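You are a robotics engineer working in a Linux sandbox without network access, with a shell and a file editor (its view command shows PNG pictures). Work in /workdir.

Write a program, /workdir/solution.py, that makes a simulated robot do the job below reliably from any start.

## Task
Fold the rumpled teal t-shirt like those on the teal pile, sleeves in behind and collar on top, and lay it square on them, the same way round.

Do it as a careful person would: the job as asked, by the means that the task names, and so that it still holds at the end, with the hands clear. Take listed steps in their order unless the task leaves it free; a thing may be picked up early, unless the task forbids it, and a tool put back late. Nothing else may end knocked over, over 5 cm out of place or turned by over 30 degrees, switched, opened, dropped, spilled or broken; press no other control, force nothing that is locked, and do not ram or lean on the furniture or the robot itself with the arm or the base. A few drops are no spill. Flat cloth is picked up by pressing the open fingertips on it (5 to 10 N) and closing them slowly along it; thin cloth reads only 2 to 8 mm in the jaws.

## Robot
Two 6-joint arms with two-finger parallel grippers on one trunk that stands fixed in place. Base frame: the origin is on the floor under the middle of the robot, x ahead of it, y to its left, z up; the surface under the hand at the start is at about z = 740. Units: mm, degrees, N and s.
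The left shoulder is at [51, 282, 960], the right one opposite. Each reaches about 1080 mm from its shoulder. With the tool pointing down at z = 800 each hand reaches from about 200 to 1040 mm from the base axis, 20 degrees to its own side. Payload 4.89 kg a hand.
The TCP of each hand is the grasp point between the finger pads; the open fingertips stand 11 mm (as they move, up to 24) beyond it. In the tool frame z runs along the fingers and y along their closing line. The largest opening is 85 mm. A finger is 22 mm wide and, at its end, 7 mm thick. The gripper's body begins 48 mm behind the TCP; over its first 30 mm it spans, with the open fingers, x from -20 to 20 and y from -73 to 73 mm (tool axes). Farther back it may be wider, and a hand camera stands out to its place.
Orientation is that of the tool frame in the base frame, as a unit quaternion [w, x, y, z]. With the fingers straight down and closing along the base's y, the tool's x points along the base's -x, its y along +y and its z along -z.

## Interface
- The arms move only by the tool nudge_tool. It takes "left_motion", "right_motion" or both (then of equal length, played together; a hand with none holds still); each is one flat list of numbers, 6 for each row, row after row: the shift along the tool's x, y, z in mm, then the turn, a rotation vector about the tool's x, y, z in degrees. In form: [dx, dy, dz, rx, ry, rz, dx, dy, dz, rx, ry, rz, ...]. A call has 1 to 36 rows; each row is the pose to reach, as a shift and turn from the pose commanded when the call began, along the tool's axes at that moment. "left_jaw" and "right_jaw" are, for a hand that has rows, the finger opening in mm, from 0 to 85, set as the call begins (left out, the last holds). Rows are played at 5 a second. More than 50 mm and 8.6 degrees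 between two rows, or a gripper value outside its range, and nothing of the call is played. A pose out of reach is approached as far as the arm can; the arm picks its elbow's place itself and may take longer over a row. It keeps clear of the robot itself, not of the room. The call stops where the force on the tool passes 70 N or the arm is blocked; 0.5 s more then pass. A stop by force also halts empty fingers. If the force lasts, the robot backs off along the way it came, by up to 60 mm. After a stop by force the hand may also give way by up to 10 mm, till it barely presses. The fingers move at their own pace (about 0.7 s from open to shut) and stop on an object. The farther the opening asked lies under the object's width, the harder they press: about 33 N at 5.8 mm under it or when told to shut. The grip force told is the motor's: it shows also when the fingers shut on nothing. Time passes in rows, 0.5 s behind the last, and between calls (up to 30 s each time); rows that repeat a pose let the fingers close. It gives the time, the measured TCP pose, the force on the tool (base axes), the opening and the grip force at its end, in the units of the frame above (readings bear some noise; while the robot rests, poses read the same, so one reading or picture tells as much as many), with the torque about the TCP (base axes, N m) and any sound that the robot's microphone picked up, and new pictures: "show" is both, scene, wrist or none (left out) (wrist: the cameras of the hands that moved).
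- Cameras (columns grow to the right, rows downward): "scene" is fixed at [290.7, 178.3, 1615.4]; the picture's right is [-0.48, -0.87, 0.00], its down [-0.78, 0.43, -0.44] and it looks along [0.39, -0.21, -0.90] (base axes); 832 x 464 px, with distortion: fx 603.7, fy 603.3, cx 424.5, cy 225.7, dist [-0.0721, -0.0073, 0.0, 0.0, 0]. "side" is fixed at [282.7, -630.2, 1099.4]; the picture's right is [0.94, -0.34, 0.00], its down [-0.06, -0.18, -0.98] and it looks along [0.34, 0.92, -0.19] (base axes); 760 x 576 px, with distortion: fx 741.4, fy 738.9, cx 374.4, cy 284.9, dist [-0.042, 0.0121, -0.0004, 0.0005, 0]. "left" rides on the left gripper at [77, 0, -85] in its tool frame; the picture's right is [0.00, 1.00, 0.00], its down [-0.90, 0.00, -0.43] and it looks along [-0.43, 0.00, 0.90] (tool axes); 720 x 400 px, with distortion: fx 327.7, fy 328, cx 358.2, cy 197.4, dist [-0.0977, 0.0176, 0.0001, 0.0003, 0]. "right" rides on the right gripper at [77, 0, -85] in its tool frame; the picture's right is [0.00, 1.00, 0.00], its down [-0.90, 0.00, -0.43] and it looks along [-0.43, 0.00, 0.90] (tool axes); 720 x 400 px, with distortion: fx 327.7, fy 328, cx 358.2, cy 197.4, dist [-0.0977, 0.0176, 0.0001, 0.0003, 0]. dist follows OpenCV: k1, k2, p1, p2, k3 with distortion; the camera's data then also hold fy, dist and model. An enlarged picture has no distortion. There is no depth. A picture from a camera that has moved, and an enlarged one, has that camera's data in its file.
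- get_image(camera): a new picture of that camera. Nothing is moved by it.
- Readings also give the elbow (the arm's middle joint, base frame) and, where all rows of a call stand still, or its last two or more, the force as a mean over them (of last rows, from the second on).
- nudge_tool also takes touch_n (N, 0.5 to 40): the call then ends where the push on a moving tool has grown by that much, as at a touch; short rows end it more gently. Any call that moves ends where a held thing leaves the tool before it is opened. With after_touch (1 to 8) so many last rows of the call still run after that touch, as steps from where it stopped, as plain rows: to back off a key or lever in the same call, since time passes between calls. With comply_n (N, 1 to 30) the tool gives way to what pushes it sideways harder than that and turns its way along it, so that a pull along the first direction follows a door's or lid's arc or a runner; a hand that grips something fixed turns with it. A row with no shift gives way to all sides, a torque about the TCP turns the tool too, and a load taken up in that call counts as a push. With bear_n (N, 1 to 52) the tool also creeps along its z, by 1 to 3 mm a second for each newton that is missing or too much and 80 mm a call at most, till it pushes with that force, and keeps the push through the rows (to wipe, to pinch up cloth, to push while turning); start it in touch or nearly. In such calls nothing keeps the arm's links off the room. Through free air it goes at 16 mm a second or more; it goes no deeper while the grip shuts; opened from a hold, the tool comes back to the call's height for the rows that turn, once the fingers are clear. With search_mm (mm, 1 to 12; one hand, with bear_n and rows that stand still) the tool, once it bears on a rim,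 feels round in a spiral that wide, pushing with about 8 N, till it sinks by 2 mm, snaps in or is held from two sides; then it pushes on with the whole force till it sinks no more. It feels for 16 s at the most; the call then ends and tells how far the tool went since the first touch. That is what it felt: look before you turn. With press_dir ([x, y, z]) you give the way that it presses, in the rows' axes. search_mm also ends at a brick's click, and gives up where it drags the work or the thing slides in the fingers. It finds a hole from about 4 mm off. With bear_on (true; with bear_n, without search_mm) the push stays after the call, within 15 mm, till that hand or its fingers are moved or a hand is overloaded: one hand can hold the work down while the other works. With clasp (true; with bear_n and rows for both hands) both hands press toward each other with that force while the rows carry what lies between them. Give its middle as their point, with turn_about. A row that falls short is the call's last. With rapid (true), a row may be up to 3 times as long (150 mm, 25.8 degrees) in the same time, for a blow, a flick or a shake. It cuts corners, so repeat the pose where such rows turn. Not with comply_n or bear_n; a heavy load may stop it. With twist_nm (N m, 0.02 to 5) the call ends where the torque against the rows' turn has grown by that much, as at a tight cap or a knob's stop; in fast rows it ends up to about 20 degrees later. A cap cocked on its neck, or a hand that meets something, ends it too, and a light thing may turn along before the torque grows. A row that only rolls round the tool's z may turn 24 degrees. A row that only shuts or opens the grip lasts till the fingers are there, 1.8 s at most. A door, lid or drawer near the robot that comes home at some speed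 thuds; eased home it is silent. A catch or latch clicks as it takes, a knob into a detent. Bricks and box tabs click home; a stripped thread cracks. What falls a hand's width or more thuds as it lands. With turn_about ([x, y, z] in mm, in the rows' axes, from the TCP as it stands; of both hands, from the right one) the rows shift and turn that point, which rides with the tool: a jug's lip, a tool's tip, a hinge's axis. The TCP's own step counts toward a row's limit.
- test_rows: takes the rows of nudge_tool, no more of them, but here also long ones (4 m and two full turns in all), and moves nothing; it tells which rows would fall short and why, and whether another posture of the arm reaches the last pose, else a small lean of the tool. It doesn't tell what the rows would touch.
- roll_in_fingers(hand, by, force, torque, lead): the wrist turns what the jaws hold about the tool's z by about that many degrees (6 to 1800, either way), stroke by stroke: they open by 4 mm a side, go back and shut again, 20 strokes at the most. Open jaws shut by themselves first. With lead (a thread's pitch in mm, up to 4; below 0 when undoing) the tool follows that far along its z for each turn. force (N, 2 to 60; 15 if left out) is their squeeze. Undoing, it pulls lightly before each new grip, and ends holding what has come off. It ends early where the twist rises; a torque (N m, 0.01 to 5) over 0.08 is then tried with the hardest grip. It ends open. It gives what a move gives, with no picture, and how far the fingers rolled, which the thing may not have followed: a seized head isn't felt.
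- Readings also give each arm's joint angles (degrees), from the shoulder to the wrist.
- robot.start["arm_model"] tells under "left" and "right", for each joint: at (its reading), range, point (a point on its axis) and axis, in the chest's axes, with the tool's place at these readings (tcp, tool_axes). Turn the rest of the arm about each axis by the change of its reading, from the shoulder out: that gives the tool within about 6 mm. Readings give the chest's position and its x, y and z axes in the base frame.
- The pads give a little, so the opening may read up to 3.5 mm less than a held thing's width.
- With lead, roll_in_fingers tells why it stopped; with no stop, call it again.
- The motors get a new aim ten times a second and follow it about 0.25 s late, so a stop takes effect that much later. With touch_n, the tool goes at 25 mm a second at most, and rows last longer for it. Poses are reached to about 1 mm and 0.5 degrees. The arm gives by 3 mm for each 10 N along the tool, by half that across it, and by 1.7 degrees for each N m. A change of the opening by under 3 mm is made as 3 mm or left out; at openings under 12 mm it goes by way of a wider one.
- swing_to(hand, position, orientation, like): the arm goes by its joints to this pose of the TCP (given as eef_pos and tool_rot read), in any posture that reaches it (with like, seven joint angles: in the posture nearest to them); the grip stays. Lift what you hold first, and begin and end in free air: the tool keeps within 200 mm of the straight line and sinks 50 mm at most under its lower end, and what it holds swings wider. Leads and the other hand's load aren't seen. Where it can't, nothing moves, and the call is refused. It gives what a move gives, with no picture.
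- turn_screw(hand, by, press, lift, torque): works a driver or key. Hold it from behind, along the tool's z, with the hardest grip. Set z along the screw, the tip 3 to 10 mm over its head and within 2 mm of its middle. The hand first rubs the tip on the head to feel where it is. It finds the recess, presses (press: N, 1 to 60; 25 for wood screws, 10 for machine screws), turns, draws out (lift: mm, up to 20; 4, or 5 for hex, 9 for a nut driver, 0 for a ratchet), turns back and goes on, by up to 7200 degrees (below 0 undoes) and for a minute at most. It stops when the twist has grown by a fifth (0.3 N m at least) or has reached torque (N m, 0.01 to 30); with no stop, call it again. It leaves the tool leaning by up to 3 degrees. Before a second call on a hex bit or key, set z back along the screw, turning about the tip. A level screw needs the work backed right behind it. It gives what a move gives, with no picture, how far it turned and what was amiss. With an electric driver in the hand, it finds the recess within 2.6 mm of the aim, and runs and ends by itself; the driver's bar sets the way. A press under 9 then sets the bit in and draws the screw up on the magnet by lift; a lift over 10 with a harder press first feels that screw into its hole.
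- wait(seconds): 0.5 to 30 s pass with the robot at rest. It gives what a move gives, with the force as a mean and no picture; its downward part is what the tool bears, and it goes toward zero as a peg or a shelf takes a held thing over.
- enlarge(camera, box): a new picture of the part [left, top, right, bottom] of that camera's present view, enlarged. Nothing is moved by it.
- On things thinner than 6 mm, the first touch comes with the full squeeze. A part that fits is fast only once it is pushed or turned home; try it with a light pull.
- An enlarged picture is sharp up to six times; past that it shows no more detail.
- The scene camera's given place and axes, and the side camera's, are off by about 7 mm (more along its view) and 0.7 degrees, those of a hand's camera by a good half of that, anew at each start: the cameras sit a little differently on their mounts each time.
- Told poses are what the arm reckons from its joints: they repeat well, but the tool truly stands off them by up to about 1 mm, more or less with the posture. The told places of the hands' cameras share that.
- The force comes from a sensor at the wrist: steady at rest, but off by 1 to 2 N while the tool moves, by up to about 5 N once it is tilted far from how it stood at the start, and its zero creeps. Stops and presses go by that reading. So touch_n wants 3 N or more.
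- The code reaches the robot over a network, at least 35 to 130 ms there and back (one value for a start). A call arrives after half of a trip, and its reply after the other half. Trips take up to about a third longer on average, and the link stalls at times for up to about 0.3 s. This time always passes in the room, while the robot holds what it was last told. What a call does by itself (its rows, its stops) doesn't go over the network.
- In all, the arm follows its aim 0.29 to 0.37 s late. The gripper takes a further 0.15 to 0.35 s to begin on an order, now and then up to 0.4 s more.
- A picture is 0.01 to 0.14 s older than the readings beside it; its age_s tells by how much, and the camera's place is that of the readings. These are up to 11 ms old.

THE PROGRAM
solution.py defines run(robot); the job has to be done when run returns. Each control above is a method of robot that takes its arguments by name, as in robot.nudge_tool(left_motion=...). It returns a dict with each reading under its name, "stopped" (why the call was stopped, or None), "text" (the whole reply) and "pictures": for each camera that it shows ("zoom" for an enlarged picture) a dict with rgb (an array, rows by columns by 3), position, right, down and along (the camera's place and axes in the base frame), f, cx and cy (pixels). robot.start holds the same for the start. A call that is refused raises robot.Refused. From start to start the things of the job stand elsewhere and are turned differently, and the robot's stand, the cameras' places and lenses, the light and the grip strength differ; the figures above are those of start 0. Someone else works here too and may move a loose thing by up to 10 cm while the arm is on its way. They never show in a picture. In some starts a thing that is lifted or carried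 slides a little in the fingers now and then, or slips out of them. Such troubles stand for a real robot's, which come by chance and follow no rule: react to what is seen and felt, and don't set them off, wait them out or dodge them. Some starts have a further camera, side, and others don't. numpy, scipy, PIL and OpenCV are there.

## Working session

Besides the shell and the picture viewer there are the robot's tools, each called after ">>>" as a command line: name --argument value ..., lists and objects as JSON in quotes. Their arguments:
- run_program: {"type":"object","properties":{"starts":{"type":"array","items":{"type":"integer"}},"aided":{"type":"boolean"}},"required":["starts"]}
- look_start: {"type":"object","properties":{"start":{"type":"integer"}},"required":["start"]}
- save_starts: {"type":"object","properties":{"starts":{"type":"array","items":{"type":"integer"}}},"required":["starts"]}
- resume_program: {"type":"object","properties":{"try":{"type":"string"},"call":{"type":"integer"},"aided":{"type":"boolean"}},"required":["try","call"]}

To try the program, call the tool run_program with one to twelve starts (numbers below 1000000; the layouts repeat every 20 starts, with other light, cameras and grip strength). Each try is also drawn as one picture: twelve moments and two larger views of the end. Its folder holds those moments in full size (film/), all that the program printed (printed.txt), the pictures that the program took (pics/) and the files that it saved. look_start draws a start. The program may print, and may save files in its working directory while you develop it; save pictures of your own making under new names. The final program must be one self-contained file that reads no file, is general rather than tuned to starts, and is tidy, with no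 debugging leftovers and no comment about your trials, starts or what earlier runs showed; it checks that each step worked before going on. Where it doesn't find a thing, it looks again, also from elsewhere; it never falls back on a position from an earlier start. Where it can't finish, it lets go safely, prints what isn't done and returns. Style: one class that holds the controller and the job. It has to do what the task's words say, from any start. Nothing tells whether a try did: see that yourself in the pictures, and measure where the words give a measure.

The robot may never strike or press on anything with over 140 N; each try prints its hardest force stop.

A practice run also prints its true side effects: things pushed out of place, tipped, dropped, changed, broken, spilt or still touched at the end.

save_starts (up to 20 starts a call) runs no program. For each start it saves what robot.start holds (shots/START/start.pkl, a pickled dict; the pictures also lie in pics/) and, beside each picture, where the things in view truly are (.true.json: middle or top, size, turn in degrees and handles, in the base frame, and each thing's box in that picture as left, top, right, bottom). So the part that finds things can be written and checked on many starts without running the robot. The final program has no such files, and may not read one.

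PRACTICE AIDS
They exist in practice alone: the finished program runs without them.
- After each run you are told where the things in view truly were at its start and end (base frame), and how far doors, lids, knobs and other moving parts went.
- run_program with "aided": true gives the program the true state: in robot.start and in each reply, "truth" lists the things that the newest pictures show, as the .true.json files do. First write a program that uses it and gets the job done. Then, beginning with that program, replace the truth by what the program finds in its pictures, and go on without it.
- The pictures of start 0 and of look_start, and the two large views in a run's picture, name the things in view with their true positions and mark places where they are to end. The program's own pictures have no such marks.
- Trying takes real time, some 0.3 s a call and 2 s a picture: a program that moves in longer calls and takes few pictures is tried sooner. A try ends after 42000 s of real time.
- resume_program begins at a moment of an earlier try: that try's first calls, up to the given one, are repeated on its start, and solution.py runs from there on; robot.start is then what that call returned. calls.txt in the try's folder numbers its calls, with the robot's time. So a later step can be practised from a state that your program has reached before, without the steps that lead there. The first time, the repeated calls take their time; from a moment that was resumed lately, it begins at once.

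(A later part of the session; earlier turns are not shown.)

```bash
cd /workdir; ls; ls dev tools runs; cat dev/core.py
```

```text
dev
pics
runs
shots
solution.py
start0
tools
view
dev:
__pycache__
batch1.py
batch2.py
core.py
lib0.py
mock.py
mock0.py
mockrun.py
replay.py
wrap.py

runs:
002_start4
003_start4
004_start0
004_start18
004_start19
004_start20
004_start25
004_start27
004_start28
004_start29
004_start5
004_start7
004_start8
004_start9
005_start0
006_start5
007_start40
007_start41
007_start42
007_start43
007_start46
007_start50
007_start52
007_start54
008_start0
008_start10
008_start16
008_start17
008_start18
008_start19
008_start2
008_start4
008_start5
008_start7
008_start8
008_start9

tools:
geo.py
hem.py
lg.py
regrips.py
sheet.py
top.py
vs.py
"""Folds a rumpled t-shirt like those on a pile and lays it on them.

The shirt is picked up by its print, spread out by its hem corners, folded in half
by its shoulders, and then laid on the pile so that both sides turn in behind.

Places on the table are complex numbers, x + iy in the base frame, and headings are
unit complex numbers. Heights count from the table top. A hand's stop is a tuple
(place, height, facing, lean): its camera looks along facing, its jaws close across
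that, and its fingers lean from the plumb line toward lean by abs(lean) degrees.
"""
import cv2
import numpy as np
from scipy import ndimage
from scipy.spatial.transform import Rotation

HANDS = ('left', 'right')
SIDE = {'left': 1, 'right': -1}
OTHER = {'left': 'right', 'right': 'left'}

# The arms.
ROW_TIME = 0.2
TOOL_LENGTH, WRIST_OFFSET, WRIST_LINK = 242, 134, 100
STRETCH_LIMIT = 792
ROLL_LIMIT = 160
FINGERS_DOWN = Rotation.from_euler('y', 180, degrees=True)
GIVE = 0.3                      # mm for each newton along the tool

# The pictures.
PIXEL = 2                       # mm, in views from above
CAMERA = (77, 0, -85)           # in the tool frame
FINGER_ROW = 234                # the fingers fill a hand's picture below this row
VIEW_MIDDLE = 13                # degrees from the tool's axis to the middle of the rest

# The shirt.
SHOULDER_GRIP = 190             # from the middle line
HEM_TO_GRIP = 623
GRIP_TO_COLLAR = 62
WHOLE_HEM = 380                 # two grips this far apart are both near hem corners
OPENING = 40

# Ways of the hands, as (distance along the heading, height).
TRAIL = ((-230, 720), (-190, 630), (110, 340), (290, 140))
LAY_CORNER = ((-220, 560), (-150, 470), (100, 255), (240, 130))
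LAY_TOP = ((-120, 720), (-20, 635), (350, 330), (370, 90))


def unit(vector):
    return np.exp(1j * np.angle(vector))


def turn(degrees):
    return np.exp(1j * np.radians(degrees))


def tool_axes(yaw, lean):
    """The orientation of a hand that is turned by yaw degrees and then leant."""
    return (Rotation.from_rotvec(np.stack([lean.imag, -lean.real, 0 * yaw], -1), degrees=True)
            * Rotation.from_rotvec(np.stack([0 * yaw, 0 * yaw, yaw], -1), degrees=True) * FINGERS_DOWN)


def toward(direction, wanted):
    """A direction or its opposite, whichever lies nearer to the one wanted."""
    return direction if (wanted / direction).real >= 0 else -direction


def rectangle(back, front, half_width):
    """Points round a rectangle that lies along the real axis."""
    return np.array([along + 1j * across for along in np.linspace(back, front, 4)
                     for across in np.linspace(-half_width, half_width, 4)])


def grid(origin, heading, half_length, half_width):
    """The places of a view's pixels; its rows follow each other along the heading."""
    along = np.arange(-half_length, half_length + 1, PIXEL)
    across = np.arange(-half_width, half_width + 1, PIXEL)
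    return origin + heading * (along[:, None] + 1j * across)


def disc(diameter):
    size = 2 * int(diameter / PIXEL / 2) + 1
    return cv2.getStructuringElement(cv2.MORPH_ELLIPSE, (size, size))


def morph(mask, operation, diameter):
    return cv2.morphologyEx(mask.astype(np.uint8), operation, disc(diameter)) > 0


def patches(mask, least_area):
    """The connected parts of a mask, the largest first."""
    labels, _ = ndimage.label(mask)
    areas = np.bincount(labels.ravel())[1:] * PIXEL ** 2
    return [labels == index + 1 for index in np.argsort(-areas) if areas[index] >= least_area]


class ShirtFolder:
    """The controller of both arms, and the job."""

    def __init__(self, robot):
        self.robot = robot
        self.reading = robot.start
        self.shoulder = {hand: complex(*robot.start['arm_model'][hand]['point'][0][:2]) for hand in HANDS}
        self.shoulder_z = robot.start['chest position'][2]
        self.table = 740.0
        self.pile = None
        self.pile_top = 40.0
        self.floor_plan = grid(700, 1, 600, 1100)
        self.clearance = None
        self.work_side = None
        self.work_middle = None
        self.eye = None
        self.eye_error = 0

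    # ------------------------------------------------------------------ arms

    def stop_of(self, hand):
        """The stop at which a hand stands."""
        x, y, z = self.reading[hand + '_eef_pos']
        axes = self.axes_of(hand)
        fingers = axes.apply([0, 0, 1])
        lean = np.degrees(np.arccos(np.clip(-fingers[2], -1, 1))) * unit(complex(*fingers[:2]))
        upright = Rotation.from_rotvec([-lean.imag, lean.real, 0], degrees=True) * axes
        return complex(x, y), z - self.table, complex(*upright.apply([-1, 0, 0])[:2]), lean

    def axes_of(self, hand):
        return Rotation.from_quat(np.roll(self.reading[hand + '_tool_rot'], -1))

    def stretch(self, hand, place, height, lean):
        """How far from its shoulder the forearm has to end."""
        tilt = np.radians(abs(lean))
        level, down = np.sin(tilt) * unit(lean), np.cos(tilt)
        wrist = place - TOOL_LENGTH * level - self.shoulder[hand]
        rise = self.table + height + TOOL_LENGTH * down - self.shoulder_z
        out = np.sqrt(np.maximum(abs(wrist) ** 2 - WRIST_OFFSET ** 2, 1))
        ahead = (level / unit(wrist / (out - 1j * SIDE[hand] * WRIST_OFFSET))).real
        link = WRIST_LINK / np.hypot(ahead, down)
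        return np.hypot(out - link * down, rise - link * ahead)

    def outward(self, hand, place):
        return unit(place - self.shoulder[hand])

    def trace(self, hand, stops, at):
        """Positions and orientations along stops; the hand leans outward where it must."""
        keys = []
        for place, height, facing, lean in stops:
            outward = self.outward(hand, place)
            roll = np.clip(np.angle(facing / outward, deg=True), -ROLL_LIMIT, ROLL_LIMIT)
            keys.append((place, height, np.angle(outward, deg=True) + roll, lean))
        place, height, yaw, lean = (np.interp(at, np.arange(len(keys)), column) for column in zip(*keys))
        leans = lean[:, None] + np.arange(100) * self.outward(hand, place)[:, None]
        stretch = self.stretch(hand, place[:, None], height[:, None], leans)
        lean = leans[np.arange(len(at)), np.maximum(stretch, STRETCH_LIMIT).argmin(1)]
        return np.c_[place.real, place.imag, self.table + height], tool_axes(yaw, lean)

    def send(self, rows, jaws=None, **options):
        """Plays rows. A lost grip or a blocked arm is a RuntimeError."""
        for hand, motion in rows.items():
            options[hand + '_motion'] = np.round(motion, 2).ravel().tolist()
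        for hand, opening in (jaws or {}).items():
            options[hand + '_jaw'] = opening
        self.reading = self.robot.nudge_tool(**options)
        if self.reading['stopped'] and 'touch_n' not in options:
            raise RuntimeError(self.reading['stopped'])
        return list(self.reading.get('pictures', {}).values())

    def move(self, *stages, speed=550, ramp=0.0, rest=0, **options):
        """Takes the hands through stages, each a dict of stops, and returns any pictures."""
        stops = {hand: [self.stop_of(hand)] for hand in HANDS if any(hand in stage for stage in stages)}
        for stage in stages:
            for hand, way in stops.items():
                way.append(stage.get(hand, way[-1]))
        fine = np.linspace(0, len(stages), 16 * len(stages) + 1)
        seconds = np.full(len(fine) - 1, 1e-4)
        for hand, way in stops.items():
            positions, axes = self.trace(hand, way, fine)
            turned = np.degrees((axes[:-1].inv() * axes[1:]).magnitude())
            seconds = np.max([seconds, np.linalg.norm(np.diff(positions, axis=0), axis=1) / speed, turned / 90], 0)
        clock = np.r_[0, np.cumsum(seconds)]
        pace = np.ones(int(np.ceil(clock[-1] / ROW_TIME)))
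        pace = np.convolve(pace, np.ones(1 + round(ramp / ROW_TIME)))
        at = np.interp(np.cumsum(np.r_[pace, np.zeros(rest)]) / pace.sum() * clock[-1], clock, fine)
        for first in range(0, len(at), 36):
            rows = {}
            for hand, way in stops.items():
                positions, axes = self.trace(hand, way, at[first:first + 36])
                undo = self.axes_of(hand).inv()
                rows[hand] = np.c_[undo.apply(positions - self.reading[hand + '_eef_pos']),
                                   (undo * axes).as_rotvec(degrees=True)]
            pictures = self.send(rows, rapid=True, **options)
        return pictures

    def shift(self, shifts, stay=0, **options):
        """Shifts hands by (across the table, up) from where they were told to be."""
        rows = {}
        for hand, (level, up) in shifts.items():
            row = np.r_[self.axes_of(hand).inv().apply([level.real, level.imag, up]), 0, 0, 0]
            rows[hand] = [row] * (1 + stay)
        return self.send(rows, **options)

    def push(self, hand):
        return self.reading[hand + '_contact_force'][2]

    def parking(self, hand):
        return self.shoulder[hand] + 330 - 60j * SIDE[hand], 420, 1, 0

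    def nearer_hand(self, place):
        return min(HANDS, key=lambda hand: abs(place - self.shoulder[hand]))

    def feel_height(self, place, guess):
        """The height of a surface, by a light touch of the shut fingers."""
        hand = self.nearer_hand(place)
        facing = self.outward(hand, place)
        self.move({hand: (place, 200, facing, 0), OTHER[hand]: self.parking(OTHER[hand])},
                  {hand: (place, guess + 65, facing, 0)}, jaws={hand: 0})
        down = self.axes_of(hand).inv().apply([0, 0, -4])
        self.send({hand: [np.r_[down * step, 0, 0, 0] for step in range(1, 20)]}, touch_n=4)
        if not self.reading['stopped']:
            raise RuntimeError('no surface was felt where one was seen')
        _, height, _, lean = self.stop_of(hand)
        self.move({hand: (place, 200, facing, 0)})
        return height - self.tip_depth(0, lean)

    @staticmethod
    def tip_depth(opening, lean):
        """How far the fingertips end below the grasp point."""
        tilt = np.radians(abs(lean))
        return np.interp(opening, (20, 40, 60, 85), (24, 22.6, 18.8, 11)) * np.cos(tilt) + 11 * np.sin(tilt)

    def pinch_stop(self, hand, place, facing, opening):
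        """The stop with both fingertips on the table, which leans only about their line."""
        outward = self.outward(hand, place)
        for facing in (facing, unit(toward(facing, outward) + outward), outward):
            leans = np.arange(0, 36, 2) * toward(facing, outward)
            fits = self.stretch(hand, place, 25, leans) < STRETCH_LIMIT - 4
            if fits.any():
                lean = leans[fits.argmax()]
                return place, self.tip_depth(opening, lean), facing, lean
        raise RuntimeError('the shirt lies out of reach')

    def pinch(self, grips, opening=OPENING, clear=70, force=8):
        """Presses open fingertips on the cloth at each (place, facing) and shuts them."""
        stops = {hand: self.pinch_stop(hand, *grip, opening) for hand, grip in grips.items()}
        self.move({hand: (place, height + clear, facing, lean) for hand, (place, height, facing, lean) in stops.items()},
                  jaws=dict.fromkeys(stops, opening))
        unloaded = {hand: self.push(hand) for hand in stops}
        self.move(stops, speed=200, ramp=0.2)
        for _ in range(3):
            missing = {hand: force - (self.push(hand) - unloaded[hand]) for hand in stops}
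            shifts = {hand: (0, -GIVE * lack) for hand, lack in missing.items() if not -8 < lack < 3.5}
            if not shifts:
                break
            self.shift(shifts)
        shifts = dict.fromkeys(stops, (0, 0))
        if len(stops) == 2:
            # Jaws that shut along the line between the hands would stretch the cloth.
            for hand, (place, _, facing, _) in stops.items():
                inward = unit(stops[OTHER[hand]][0] - place)
                if abs((inward / facing).imag) > 0.7:
                    shifts[hand] = (inward * opening * 0.3, 0)
        self.shift(shifts, stay=int(any(level for level, _ in shifts.values())), jaws=dict.fromkeys(stops, 0))

    def check_grip(self, *hands):
        for hand in hands:
            if self.reading[hand + '_grip_width'] < 0.3:
                raise RuntimeError(f'the {hand} hand holds no cloth')

    def release(self, *hands, opening=45):
        """Opens the jaws and draws the fingers back along their own length."""
        self.send({hand: [[0] * 6, [0, 0, -25, 0, 0, 0], [0, 0, -70, 0, 0, 0]] for hand in hands},
                  jaws=dict.fromkeys(hands, opening))

    def hoist(self, goal, via=0.5):
        """Stages that lift two hands to their goal, turning the line between them."""
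        start = {hand: self.stop_of(hand) for hand in HANDS}
        middles, spans, angles = [], [], []
        for stops in (start, goal):
            line = stops['left'][0] - stops['right'][0]
            middles.append(stops['right'][0] + line / 2)
            spans.append(np.hypot(abs(line), stops['left'][1] - stops['right'][1]))
            angles.append(np.angle(line / 1j, deg=True))
        stages = []
        for part in np.linspace(0, 1, 9)[1:]:
            risen = min(1, part / via * (2 - part / via)) if part < via else 1
            moved = part ** 2 * (3 - 2 * part)
            middle, span, angle = (pair[0] + (pair[1] - pair[0]) * moved for pair in (middles, spans, angles))
            heights = {hand: start[hand][1] + (goal[hand][1] - start[hand][1]) * risen for hand in HANDS}
            half = np.sqrt(span ** 2 - (heights['left'] - heights['right']) ** 2) / 2
            stage = {}
            for hand in HANDS:
                rolls = [np.angle(stops[hand][2] / self.outward(hand, stops[hand][0]), deg=True) for stops in (start, goal)]
                place = middle + SIDE[hand] * half * 1j * turn(angle)
                facing = self.outward(hand, place) * turn(rolls[0] + (rolls[1] - rolls[0]) * moved)
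                stage[hand] = (place, heights[hand], facing, start[hand][3] + (goal[hand][3] - start[hand][3]) * moved)
            stages.append(stage)
        return stages

    def held_span(self):
        return np.linalg.norm(np.subtract(self.reading['left_eef_pos'], self.reading['right_eef_pos']))

    def overreach(self, hand, place, height):
< truncated lines 367-552 >
...view(self.look(self.pile['middle'], sideways), places, self.pile_top))[1]
        lettering, _, score = self.match_print(places, ink, spread=3)
        if score > 0.7:
            self.eye_error = (lettering - self.pile['lettering']) / (sideways - heading)
            self.pile['middle'] -= self.eye_error * heading
            self.pile['lettering'] -= self.eye_error * heading

    def map_table(self, view, heap):
        """Notes how far each place lies inside the bare table beside the pile."""
        places = self.floor_plan
        colour = np.log(cv2.GaussianBlur(view, (0, 0), 1.5) + 4)
        around = morph(heap, cv2.MORPH_DILATE, 50)
        change = colour - np.median(colour[morph(around, cv2.MORPH_DILATE, 50) & ~around], 0)
        shade = change.mean(2)
        bare = (np.ptp(change, axis=2) < 0.15) & (shade > -0.6) & (ndimage.morphological_gradient(shade, 5) < 0.15)
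        local = (places - self.pile['middle']) / self.pile['heading']
        self.work_side = np.sign(local[heap].mean().imag)
        beside = (local.real < 400) & (local.imag * self.work_side > self.pile['width'] / 2)
        free = morph(morph((bare | around) & beside, cv2.MORPH_CLOSE, 10), cv2.MORPH_OPEN, 160)
        free = ndimage.binary_fill_holes(patches(free, 0)[0])
        self.clearance = PIXEL * (ndimage.distance_transform_edt(free) - ndimage.distance_transform_edt(~free))
        self.work_middle = places[self.clearance > 0.9 * self.clearance.max()].mean()

    def plan(self, cloth, reaches, heading, spread):
        """Origin and heading at which points of cloth lie on free table and the hands reach
        their (hand, point, height); height 0 stands for a pinch."""
        corner = self.floor_plan[0, 0]
        origins = self.floor_plan[::8, ::8][self.clearance[::8, ::8] > -40]
        best = (np.inf,)
        for angle in range(-spread, spread + 1, 10):
            direction = heading * turn(angle)
            cells = (origins[:, None] + direction * cloth - corner) / PIXEL
            room = ndimage.map_coordinates(self.clearance, [cells.real, cells.imag], order=0, cval=-200)
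            cost = (np.maximum(30 - room, 0) ** 2).mean(1) * 4 - np.minimum(room.min(1), 100) + 3 * abs(angle)
            cost += 0.3 * abs(origins)
            for hand, point, height in reaches:
                cost += self.overreach(hand, origins + direction * point, height) ** 2
            best = min(best, (cost.min(), angle, cost.argmin()))
        return origins[best[2]], heading * turn(best[1])

    def abreast(self, origin, heading, way, span, sense=1, inward=False):
        """Stages that take two hands along a way, side by side and within their reach; with
        a sense of -1 the left hand is on the right of the way."""
        across = 1j * heading * sense
        stages = []
        for along, height in way:
            places = {hand: origin + heading * along + SIDE[hand] * across * span / 2 for hand in HANDS}
            back = max(np.hypot(abs(place - self.shoulder[hand]), self.table + height - self.shoulder_z) - 1045
                       for hand, place in places.items())
            stages.append({hand: (place - 1.15 * max(back, 0) * across / 1j, height,
                                  -SIDE[hand] * across if inward else across / 1j, 0)
                           for hand, place in places.items()})
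        return stages

    # --------------------------------------------------------------- the job

    def find_print(self, pictures, near):
        """Where most of the print shows on the heap, else a place well inside it; and which."""
        places = grid(near, 1, 400, 400)
        cloth, ink = self.see_shirt(pictures, places, 45)
        spot = places.flat[cv2.GaussianBlur(ink, (0, 0), 8).argmax()]
        if ink[abs(places - spot) < 45].sum() * PIXEL ** 2 > 120:
            return spot, True
        inside = places[morph(cloth, cv2.MORPH_ERODE, 30)]
        return inside[abs(inside - near).argmin()], False

    def take_by_print(self, near):
        """Picks the shirt up by its print and takes the trailing hem with the other hand."""
        upper = self.nearer_hand(self.work_middle)
        lower = OTHER[upper]
        origin, heading = self.plan(rectangle(-220, 290, 120), [(upper, along, height) for along, height in TRAIL]
                                    + [(lower, -200, 0)], 1j * SIDE[upper], 50)
        way = [{upper: (origin + heading * along, height, 1, 0)} for along, height in TRAIL]
        spot, _ = self.find_print(self.look(near), near)
        self.move({lower: self.parking(lower)})
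        for _ in range(3):
            pictures = self.move({upper: self.vantage(upper, spot, 300)}, rest=1, show='wrist', jaws={upper: 50})
            seen, (spot, printed) = spot, self.find_print(pictures, spot)
            if abs(spot - seen) < 25:
                break
        self.pinch({upper: (spot, self.outward(upper, spot))}, opening=50, clear=130, force=5)
        self.move({upper: (spot, 300, 1, 0)}, way[0], ramp=0.4)
        self.check_grip(upper)
        if not printed:
            raise RuntimeError('no print showed, so the shirt is turned over')
        tail = origin - 150 * heading
        way[-1][lower] = self.vantage(lower, tail, 400, toward(1j * heading, 1))
        pictures = self.move(*way[1:], speed=400, ramp=0.2, rest=1, show='wrist', jaws={lower: OPENING})
        self.pinch_corner(lower, pictures[HANDS.index(lower)], tail, -heading)
        return upper

    def pinch_corner(self, hand, picture, near, direction):
        tip, inward = self.find_corner([picture], near, direction)
        preferred = self.outward(hand, tip) - 1j * SIDE[hand]
        self.pinch({hand: (tip + 22 * inward, toward(inward, preferred))})

    def take_hem(self, upper):
        """With one hand at the print and one on the hem, works both to the hem's corners."""
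        lower = OTHER[upper]
        for _ in range(4):
            span = self.held_span() + 15
            origin, heading = self.plan(
                rectangle(-190, 240, 260),
                [(hand, along + 0.5j * SIDE[hand] * span, height) for hand in HANDS for along, height in LAY_CORNER]
                + [(hand, -150 + 80j * SIDE[lower], 0) for hand in HANDS], 1, 40)
            inward = self.abreast(origin, heading, LAY_CORNER[:-1], span, inward=True)
            self.move(*self.hoist(inward[0]), speed=450, ramp=0.4)
            self.check_grip(*HANDS)
            inward[-1] = {hand: (*stop[:3], 18 * stop[2]) for hand, stop in inward[-1].items()}
            pictures = self.move(*inward[1:], speed=350, ramp=0.2, show='wrist')
            direction = -heading * turn(-30 * SIDE[lower])
            tip, _ = self.find_corner(pictures, origin, direction)
            place, height = self.stop_of(lower)[:2]
            hem = abs((place - tip) / heading + 0.8 * height)
            free = upper if self.hem_is_whole(hem) else lower
            self.move(*self.abreast(origin, heading, LAY_CORNER[-1:], span), speed=350)
            self.release(free)
            pictures = self.move({free: self.vantage(free, tip + 30 * heading, 380, heading)}, rest=1, show='wrist')
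            self.pinch_corner(free, pictures[0], tip, direction)
            if free == upper:
                return
        raise RuntimeError('the corners of the hem were not found')

    def hem_is_whole(self, hem):
        return hem > WHOLE_HEM

    def lay_top_flat(self):
        """From a hold on the hem, lays the chest flat with the print up; returns its frame."""
        span = self.held_span() + 10
        for sense in (-1, 1):
            origin, heading = self.plan(
                rectangle(-20, 400, 280),
                [(hand, along + 0.5j * sense * -SIDE[hand] * span, height) for hand in HANDS for along, height in LAY_TOP[1:]]
                + [(hand, 60 + 1j * sense * -SIDE[hand] * SHOULDER_GRIP, 0) for hand in HANDS], -sense, 40)
            inward = self.abreast(origin, heading, LAY_TOP[:-1], span, -sense, inward=True)
            self.move(*self.hoist(inward[0]), speed=450, ramp=0.4)
            self.check_grip(*HANDS)
            inward[-1] = {hand: (*stop[:3], 18 * stop[2]) for hand, stop in inward[-1].items()}
            pictures = self.move(*inward[1:], speed=330, ramp=0.2, show='wrist')
            ink = self.see_shirt(pictures, grid(origin + 200 * heading, heading, 200, 160))[1]
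            if ink.sum() * PIXEL ** 2 > 400:
                self.move(*self.abreast(origin, heading, LAY_TOP[-1:], span, -sense), speed=300)
                self.release(*HANDS)
                return origin + 170 * heading, -heading
        raise RuntimeError('the print shows on neither side')

    def measure_shirt(self, near, heading, facing):
        """The shirt's outline in the frame of its lettering, with that frame."""
        places = grid(near, heading, 300, 400)
        cloth, ink = self.see_shirt(self.look(near, toward(facing, self.outward(self.eye, near))), places, 5)
        lettering, heading, score = self.match_print(places, ink)
        if score < 0.5:
            raise RuntimeError('the print does not lie flat')
        return (places[cloth] - lettering) / heading, lettering, heading

    @staticmethod
    def edges(points, across):
        """Where the cloth begins and ends along a line beside the middle line."""
        along = points.real[abs(points.imag - across) < 3]
        if not len(along):
            raise RuntimeError('the shirt does not lie open')
        return along.min(), along.max()

    def fold_in_half(self, near, heading):
        """Lifts the shirt by its shoulders and lays the chest over the hem; returns its frame."""
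        points, lettering, heading = self.measure_shirt(near, heading, heading)
        sense = np.sign(heading.real)
        grips = {}
        for hand in HANDS:
            across = sense * SIDE[hand] * SHOULDER_GRIP
            grips[hand] = (lettering + heading * complex(self.shoulder_edge(points, across) - 20, across), sense * heading)
        self.pinch(grips)
        span = abs(grips['left'][0] - grips['right'][0]) - OPENING
        fold = -self.folded_length() / 2
        way = self.half_fold_way(fold)
        reaches = [(hand, along + 0.5j * sense * SIDE[hand] * span, height) for hand in HANDS for along, height in way[1:]]
        reaches += [(hand, point, 0) for hand, point in self.side_grips(self.folded_length()).items()]
        wanted = self.pile['heading'] * turn(-self.work_side * (80 - 30 * sense))
        origin, heading = self.plan(rectangle(fold - 30, 50 - fold, 200), reaches, wanted, 40)
        stages = self.abreast(origin, heading, way, span, sense)
        self.move(*self.hoist(stages[0]), speed=400, ramp=0.6, rest=2)
        self.check_grip(*HANDS)
        self.move(*stages[1:], speed=250, ramp=0.4)
        self.release(*HANDS)
        return origin, heading

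    def shoulder_edge(self, points, across):
        return self.edges(points, across)[1]

    def half_fold_way(self, fold):
        end = -fold - GRIP_TO_COLLAR
        chest = end - fold
        hem = fold + HEM_TO_GRIP - chest - 12
        return ((hem + 40, HEM_TO_GRIP + 45), (hem - 90, HEM_TO_GRIP - 40), (fold - 35, chest + 25),
                (fold - 10, chest - 15), (end - 40, 75), (end, 60), (end, 32))

    def folded_length(self):
        return self.pile['length'] + 8

    def side_grips(self, length):
        """Where the hands hold the line of a side fold, in the frame of the half-folded shirt."""
        across = 1j * self.work_side * (self.pile['width'] / 2 - 3)
        ends = (length / 2 - 68 + across, -length / 2 + 28 + across)

        def farthest(hands):
            return max(abs(self.pile['middle'] + self.pile['heading'] * np.conj(end) - self.shoulder[hand])
                       for hand, end in zip(hands, ends))

        return dict(zip(min(HANDS, HANDS[::-1], key=farthest), ends))

    def fold_onto_pile(self, near, heading):
        """Lifts the half-folded shirt along one side fold and lays it on the pile, sides under."""
        self.find_pile_again()
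        points, lettering, heading = self.measure_shirt(near, heading, 1j * heading)
        fold = np.median([self.edges(points, across)[0] for across in range(-120, 121, 20)])
        collar = points.real[abs(points.imag) < 130].max()
        middle = lettering + heading * (fold + collar) / 2
        self.check_half(collar - fold)
        grips = self.side_grips(collar - fold)
        self.side_pinch({hand: (middle + heading * point, heading) for hand, point in grips.items()})
        twists = {hand: self.stop_of(hand)[2] / heading for hand in HANDS}
        stages = self.side_stages(grips, twists, self.pile['middle'], self.pile['heading'], self.pile_top)
        self.move(*self.hoist(stages[0]), speed=400, ramp=0.6, rest=2)
        self.check_grip(*HANDS)
        self.move(*stages[1:], speed=250, ramp=0.4)
        self.release(*HANDS, opening=35)

    def check_half(self, length):
        if abs(length - self.folded_length()) > 18:
            raise RuntimeError('the half fold has the wrong length')

    def side_pinch(self, grips):
        self.pinch(grips)

    def side_way(self, half):
        return ((-160, 520, 0), (-60, 450, 0), (half - 70, 370, 15), (half + 24, 280, 35), (half + 5, 250, 35),
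                (10, 135, 35), (-half, 42, 35))

    def side_stages(self, grips, twists, middle, heading, top):
        away = -1j * self.work_side * heading
        return [{hand: (middle + heading * point.real + away * across, top + height, heading * twists[hand], lean * away)
                 for hand, point in grips.items()} for across, height, lean in self.side_way(abs(grips['left'].imag))]

    def let_go(self):
        """Lays whatever the hands hold on the free table and opens them."""
        holding = [hand for hand in HANDS if 0.3 < self.reading[hand + '_grip_width'] < 20]
        for hand in HANDS:
            if hand not in holding:
                self.release(hand)
                self.move({hand: self.parking(hand)})
        if holding:
            span = min(self.held_span(), 300) if len(holding) == 2 else 0
            stages = self.abreast(self.work_middle, 1, ((60, 720), (60, 450), (-100, 130)), span)
            self.move(*({hand: stage[hand] for hand in holding} for stage in stages), speed=400, ramp=0.2)
            self.release(*holding)

    def attempt(self, near):
        upper = self.take_by_print(near)
        self.take_hem(upper)
        frame = self.lay_top_flat()
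        frame = self.fold_in_half(*frame)
        self.fold_onto_pile(*frame)
        self.look(self.pile['middle'], self.pile['heading'])

    def do_job(self):
        near = self.survey()
        for _ in range(4):
            try:
                return self.attempt(near)
            except RuntimeError as trouble:
                print('Starting over:', trouble)
                self.let_go()
                near = self.work_middle


def run(robot):
    ShirtFolder(robot).do_job()
```

```bash
cd /workdir; cat dev/wrap.py; cat dev/batch2.py; cat dev/mock.py; cat dev/mockrun.py; cat solution.py
```

```text
"""Logging wrapper for practice runs."""
import os,re,time,pickle,traceback,inspect,numpy as np
import core
from core import *
class TimeUp(Exception): pass
def R(x): return np.round(x).astype(int).tolist() if not np.iscomplexobj(x) else complex(np.round(x))
class Spy:
    def __init__(s,r,limit):
        s.r=r; s.start=r.start; s.Refused=r.Refused; s.calls=[]; s.t0=time.time(); s.f=open('log.txt','a'); s.t=r.start['t']; s.limit=limit; s.truth=None; s.n=0; s.np=0; s.index=[]
    def log(s,*a): print('[%d|%.0f|%.1f]'%(s.n,time.time()-s.t0,s.t),*a,file=s.f,flush=True)
    def where(s):
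        return '/'.join(f.function for f in reversed(inspect.stack(0)) if f.filename.endswith('core.py') and f.function not in('send','do_job','attempt','move'))
    def call(s,n,k,extra=False):
        if time.time()-s.t0>s.limit and not extra: raise TimeUp
        o=getattr(s.r,n)(**k); s.n+=1; s.t=o.get('t',s.t); w=s.where()
        if not extra: s.calls.append((n,k,o))
        if 'left_eef_pos' in o:
            s.log(w,' '.join('%s%s F%s w%.1f'%(h[0].upper(),R(o[h+'_eef_pos']),R(o[h+'_contact_force']),o[h+'_grip_width']) for h in HANDS),o['stopped'] or '', '| '+o['text'][:300] if re.search('short|reach|block|clear',o.get('text','')) else '')
        for c,p in (o.get('pictures') or {}).items():
            s.np+=1; name='v%03d_%s.jpg'%(s.n,c); cv2.imwrite(name,p['rgb'][...,::-1],[1,92]); s.index.append((name,w,s.t,{a:b for a,b in p.items() if a!='rgb'}))
        for t in o.get('truth') or []:
            if t['name']=='teal t-shirt':
                if not s.truth or t.get('own_corners')!=s.truth.get('own_corners'): s.log('   TRUTH',{a:b for a,b in t.items() if a not in('box','name')})
                s.truth=t
        return o
    def __getattr__(s,n): return lambda **k:s.call(n,k)
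    def snap(s,*cams):
        for c in cams:
            if c in s.start['pictures']: s.call('get_image',dict(camera=c),True)
    def dump(s): pickle.dump((s.start,s.calls),open('calls.pkl','wb')); pickle.dump(s.index,open('index.pkl','wb'))
class Logged(ShirtFolder):
    V={}
    def log(s,*a): s.robot.log('  ',*a)
    def holding(s): return any(0.3<s.reading[h+'_grip_width']<20 for h in HANDS)
    def move(s,*st,**k):
        if s.V.get('split') and k.get('speed')==250 and len(st)>4:
            n=len(st)//3
            for part in (st[:n],st[n:2*n],st[2*n:]): super().move(*part,**dict(k,ramp=0.2)); s.robot.snap('side','scene')
            return []
        o=super().move(*st,**k)
        if s.holding() and (len(st)>1 or k.get('speed')in(300,350)): s.robot.snap('side','scene')
        return o
    def plan(s,*a):
        o,h=super().plan(*a); s.log('plan',R(o),R(np.angle(h,deg=True))); return o,h
    def find_corner(s,*a):
        t,i=super().find_corner(*a); s.log('corner',R(t),R(np.angle(i,deg=True))); return t,i
    def find_print(s,*a):
        t=super().find_print(*a); s.log('print',R(t[0]),t[1]); return t
    def match_print(s,*a,**k):
        t=super().match_print(*a,**k); s.log('match',R(t[0]),round(np.angle(t[1],deg=True),1),round(float(t[2]),2)); return t
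    def survey(s):
        o=super().survey(); s.log('survey',round(s.table,1),round(s.pile_top,1),{k:np.round(v,2) for k,v in s.pile.items() if k!='stamp'},np.round(s.eye_error,1)); return o
    def let_go(s):
        s.robot.snap('side','scene'); s.log('LET GO'); print('let go at',round(s.robot.t))
        if time.time()-s.robot.t0>s.V.get('last_start',1e9): raise TimeUp
        super().let_go()
def drive(robot,cls,limit,job=lambda f:f.do_job()):
    spy=Spy(robot,limit); f=cls(spy)
    try: job(f)
    except TimeUp: print('time up',round(spy.t))
    except Exception: spy.log(traceback.format_exc()); print(traceback.format_exc()[-200:])
    try: spy.snap('scene','side')
    finally:
        spy.dump(); pickle.dump({k:v for k,v in f.__dict__.items() if k not in('robot',)},open('state.pkl','wb')); print('end',round(spy.t),round(time.time()-spy.t0))
def start_number():
    m=re.search(r'start(\d+)',os.getcwd()); return int(m.group(1)) if m else 0
from wrap import *
VAR={0:dict(sg=190,op=40,split=1),5:dict(sg=150,op=60,split=1),7:dict(sg=220,op=60),8:dict(sg=190,op=60,split=1),9:dict(sg=150,op=40),18:dict(sg=220,op=40,split=1),
     19:dict(sg=190,op=80),2:dict(sg=190,op=60),4:dict(sg=150,op=80,split=1),16:dict(sg=190,op=60),10:dict(sg=220,op=80),17:dict(sg=150,op=60)}
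class F(Logged):
    def hem_is_whole(s,hem): s.log('hem',round(hem)); return super().hem_is_whole(hem)
    def check_half(s,l): s.log('half length',round(l),round(s.folded_length()))
    def match_print(s,*a,**k):
        p,h,sc=super().match_print(*a,**k); return p,h,(max(sc,.5) if sc>.3 and not k else sc)
    def shoulder_edge(s,pts,across):
        s.log('top edge',[(a,round(pts.real[abs(pts.imag-a)<3].max(initial=-999))) for a in range(-320,321,40)]); return super().shoulder_edge(pts,across)
    def side_pinch(s,g): s.pinch(g,opening=s.V['op'])
def run(robot):
    F.V=dict(VAR.get(start_number(),VAR[0]),last_start=4000)
    core.SHOULDER_GRIP=F.V['sg']; d=(190-F.V['sg'])*0.38; core.HEM_TO_GRIP=623+d; core.GRIP_TO_COLLAR=62-d
    drive(robot,F,10500)
"""Kinematic stand-in with a flat-picture renderer: catches program errors, reach and clearance trouble."""
import sys,pickle,json,numpy as np,cv2
from scipy.spatial.transform import Rotation as Rot
H=('left','right'); BASE={'left':np.array([60.,420,960]),'right':np.array([60.,-420,960])}; SG={'left':-1,'right':1}
PILES={k:(650+386j,1) for k in (0,5,7,8,9,18,19)}
PILES.update({2:(450+386j,1),4:(550+386j,1),10:(800+386j,1),14:(800+436j,1),15:(800+436j,1),16:(700+436j,1),17:(750+436j,1),13:(750+486j,1),6:(700+536j,1),3:(750+586j,1),11:(750+586j,1),1:(600+736j,1),12:(850-250j,np.exp(-.25j*np.pi))})
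def links(h,p,R):
    z=R[:,2]; W=p-242*z; d=W-BASE[h]; r=np.hypot(d[0],d[1])
    psi=np.arctan2(d[1],d[0])-SG[h]*np.arcsin(min(1,134/r)); n=np.array([-np.sin(psi),np.cos(psi),0]); u=np.array([np.cos(psi),np.sin(psi),0])
    a5=np.cross(z,n); a5/=np.linalg.norm(a5); W2=W-100*a5; W1=W2-SG[h]*134*n; v=W1-BASE[h]; D=np.linalg.norm(v)
    al=np.arctan2(v[2],v@u)+np.arccos(np.clip((425**2+D*D-392**2)/(2*425*D),-1,1)); E=BASE[h]+425*(np.cos(al)*u+np.array([0,0,np.sin(al)]))
    i=SG[h]*138*n; cam=p+R@[77,0,-85]
    roll=np.degrees(np.arctan2(a5@R[:,1],-a5@R[:,0]))
    return dict(reach=D,roll=roll,caps=[(BASE[h]+i,E+i,55),(E+i,E,55),(E,W1,45),(W1-SG[h]*15*n,W2,46),(W2,W,46),(W+0*z,p-75*z,45),(p-63*z-45*R[:,1],p-63*z+45*R[:,1],20),(p-100*z,cam,22),(p-48*z,p+15*z,10)])
def pts(L): return np.array([np.r_[a+(b-a)*t,r] for a,b,r in L['caps'] for t in np.linspace(0,1,7)])
TEAL=(55,105,103)
SHIRT=np.array([0+246j,430+240j,400+285j,545+345j,625+238j,685+80j,668+40j]); SHIRT=np.r_[SHIRT,np.conj(SHIRT[::-1])]
class Mock:
    Refused=ValueError
    def __init__(s,k):
        s.k=k; s.start=pickle.load(open(f'/workdir/shots/{k}/start.pkl','rb')); s.d={a:b for a,b in s.start.items() if a!='pictures'}; s.d['t']=0
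        s.P,s.E=PILES[k]; s.warn={}; s.stage=''; s.pics=[]
        T=[t for t in json.load(open(f'/workdir/shots/{k}/pics/000_scene.true.json'))['things'] if t['name']=='teal t-shirt'][0]
        c=complex(*T['centre'][:2]); s.draw([c+np.exp(1j*np.arange(9)*.7)*np.array([130,100,140,110,150,100,140,120,135])],(c+20*s.E,s.E))
        s.cmd={h:s.pose(h) for h in H}
    def px(s,p): q=(np.asarray(p)-s.P)/s.E; return np.stack([(q.imag+1500)/2,(q.real+900)/2],-1)
    def poly(s,p,c): cv2.fillPoly(s.tex,[np.int32(np.round(s.px(p)*16))],c,cv2.LINE_AA,4)
    def rect(s,o,e,a0,a1,b0,b1,c): s.poly(o+e*np.array([a0+1j*b0,a1+1j*b0,a1+1j*b1,a0+1j*b1]),c)
    def stamp(s,o,e):
        W=(205,205,195)
        for b in np.linspace(-86,86,16): s.rect(o,e,-10,10,b-3,b+3,W)
        for b in np.linspace(-66,66,16): s.rect(o,e,-38,-32,b-2,b+2,W)
        s.rect(o,e,25,105,-22,22,W); s.rect(o,e,29,101,-18,18,TEAL); s.rect(o,e,45,85,-3,3,(200,180,60))
    def draw(s,polys,stamp=None):
        s.tex=np.full((900,1100,3),30,np.uint8); R=lambda *a:s.rect(s.P,s.E,*a)
        R(-250,900,-1290,700,(170,165,155)); R(-190,-30,-1000,-745,(170,140,30)); R(0,110,-1020,-835,(150,60,40)); R(230,420,-1250,-830,(90,90,90))
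        for p in polys: s.poly(p,TEAL)
        if stamp: s.stamp(*stamp)
        s.low=s.tex; s.tex=np.zeros_like(s.low)
        s.poly(s.P+s.E*np.array([-182+141j,158+141j,182+80j,168,182-80j,158-141j,-182-141j]),TEAL); s.stamp(s.P-85*s.E,s.E); s.top=s.tex
    def pose(s,h):
        q=s.d[h+'_tool_rot']; return np.array(s.d[h+'_eef_pos'],float),Rot.from_quat([*q[1:],q[0]]).as_matrix()
    def picture(s,h):
        p,R=s.pose(h); c=dict(position=p+R@[77,0,-85],right=R@[0,1,0],down=R@[-.903,0,-.43],along=R@[-.43,0,.903],f=328.,fy=328.,cx=358.,cy=197.,dist=[0,0,0,0,0])
        v,u=np.mgrid[:400,:720]; ray=((u-358)/328)[...,None]*c['right']+((v-197)/328)[...,None]*c['down']+c['along']; out=[]
        for z,tex in ((742,s.low),(777,s.top)):
            t=(z-c['position'][2])/np.minimum(ray[...,2],-1e-3); q=np.float32(s.px(c['position'][0]+t*ray[...,0]+1j*(c['position'][1]+t*ray[...,1])))
            out.append(cv2.remap(tex,q[...,0],q[...,1],cv2.INTER_LINEAR))
        c['rgb']=np.where(out[1][...,1:2]>60,out[1],out[0]); s.pics.append(c); return c
    def note(s,what,v):
        key=(s.stage,what); s.warn[key]=max(s.warn.get(key,0),round(float(v)))
    def check(s,poses):
        Q={}
        for h in H:
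            L=links(h,*poses[h]); Q[h]=q=pts(L)
            if L['reach']>812: s.note(h+' reach',L['reach']-812)
            if L['reach']<200: s.note(h+' near',200-L['reach'])
            if abs(L['roll'])>172: s.note(h+' roll',abs(L['roll']))
            loc=(q[:,0]+1j*q[:,1]-s.P)/s.E
            for nm,v in (('wall',(loc.imag+q[:,3]).max()-234),('backwall',(loc.real+q[:,3]).max()-465),('table',(745-q[:-7,2]+q[:-7,3])[loc.real[:-7]>-280].max(initial=-1)),
                 ('clutter',np.minimum.reduce([-820-loc.imag+q[:,3],loc.real+q[:,3]+10,np.where(loc.real+q[:,3]>220,1020,880)-q[:,2]+q[:,3]]).max())):
                if v>0: s.note(h+' '+nm,v)
        g=(np.linalg.norm(Q['left'][:,None,:3]-Q['right'][None,:,:3],axis=2)-Q['left'][:,None,3]-Q['right'][None,:,3]).min()
        if g<30: s.note('arms close',30-g)
    def nudge_tool(s,**k):
        rows={h:np.reshape(k[h+'_motion'],(-1,6)) for h in H if h+'_motion' in k}; n=len(next(iter(rows.values()))); assert 1<=n<=36 and all(len(r)==n for r in rows.values())
        m=3 if k.get('rapid') else 1; cur=dict(s.cmd); s.d['stopped']=None
        for i in range(n):
            for h,r in rows.items():
                p0,R0=s.cmd[h]; p=p0+R0@r[i,:3]; R=R0@Rot.from_rotvec(r[i,3:],degrees=True).as_matrix()
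                if np.linalg.norm(p-cur[h][0])>50*m or np.degrees(Rot.from_matrix(cur[h][1].T@R).magnitude())>8.6*m: s.note('ROW TOO LONG',np.degrees(Rot.from_matrix(cur[h][1].T@R).magnitude()))
                cur[h]=(p,R)
                if 'touch_n' in k:
                    q=(complex(*p[:2])-s.P)/s.E; z=803 if abs(q.real)<180 and abs(q.imag)<140 else 764
                    if p[2]<z: p[2]=z; s.d['stopped']='touch'
            s.check(cur)
            if s.d['stopped']: break
        s.cmd=cur; s.d['t']+=n*.2+.65
        for h in rows:
            p,R=cur[h]; q=Rot.from_matrix(R).as_quat(); s.d[h+'_eef_pos']=p.round(1).tolist(); s.d[h+'_tool_rot']=[q[3],*q[:3]]
            s.d[h+'_contact_force']=[0,0,8 if p[2]<770 else 0]
            if h+'_jaw' in k:
                if k[h+'_jaw']==0: s.d['t']+=1.6/len(rows)
                s.d[h+'_grip_width']=max(k[h+'_jaw'],2)
        s.before_picture()
        return dict(s.d,pictures={h:s.picture(h) for h in rows} if k.get('show') else {})
    def before_picture(s): pass
    def get_image(s,camera): s.before_picture(); return {'pictures':{camera:s.picture(camera)}}
import sys,traceback,numpy as np
sys.path.insert(0,'/workdir/dev')
import core
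from core import *
from mock import Mock,SHIRT
class F(ShirtFolder):
    def stage(s,n): s.robot.stage=n; s.times.append((n,round(s.robot.d['t'])))
    def plan(s,*a):
        o,h=super().plan(*a); m=s.robot; s.plans.append((m.stage,complex(np.round((o-m.P)/m.E)),round(np.angle(h/m.E,deg=True))))
        if m.stage=='print' and len(a[1]): s.pending=lambda:m.draw([o+h*np.array([-220+40j,-220-40j,290-60j,290+60j])])
        if m.stage=='hem':
            sp=s.held_span(); l=SIDE[OTHER[s.upper]]; s.k+=1
            m.draw([o+h*np.array([240+.5j*sp,240-.5j*sp,-100-200j*l,(-190+120j*l)])])
        if m.stage=='top':
            e=-h; hem=o+h*580
            m.draw([hem+e*SHIRT],(hem+e*410,e) if (h.real<0 if s.flip else h.real>0) else None)
        if m.stage=='half':
            L=s.folded_length(); hem=o+h*(L/2-685)
            P=SHIRT.copy(); P=np.where(P.real<685-L,685-L+1j*P.imag,P)
            s.pending=lambda:m.draw([hem+h*P],(hem+h*410,h))
        return o,h
    def check_grip(s,*h):
        if s.pending: s.pending(); s.pending=None
    def check_half(s,l): s.plans.append(('len',round(l),round(s.folded_length())))
    def hem_is_whole(s,hem): return s.k>=2
def go(k,flip=False):
    m=Mock(k); f=F(m); f.times=[]; f.plans=[]; f.pending=None; f.k=0; f.flip=flip
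    try:
        f.stage('survey'); near=f.survey()
        f.stage('print'); f.upper=f.take_by_print(near)
        f.stage('hem'); f.take_hem(f.upper)
        f.stage('top'); fr=f.lay_top_flat()
        f.stage('half'); fr=f.fold_in_half(*fr)
        f.stage('pile'); f.fold_onto_pile(*fr)
        f.stage('end')
    except Exception: print(traceback.format_exc()[-100:])
    print(k,m.P,f.times[-1],f.plans[4:]); print('   warn',m.warn,flush=True)
    return m,f
if __name__=='__main__':
    for k in map(int,sys.argv[1:]): go(k); go(k,True)
import sys
sys.path.insert(0,'/workdir/dev')
from batch2 import run
```

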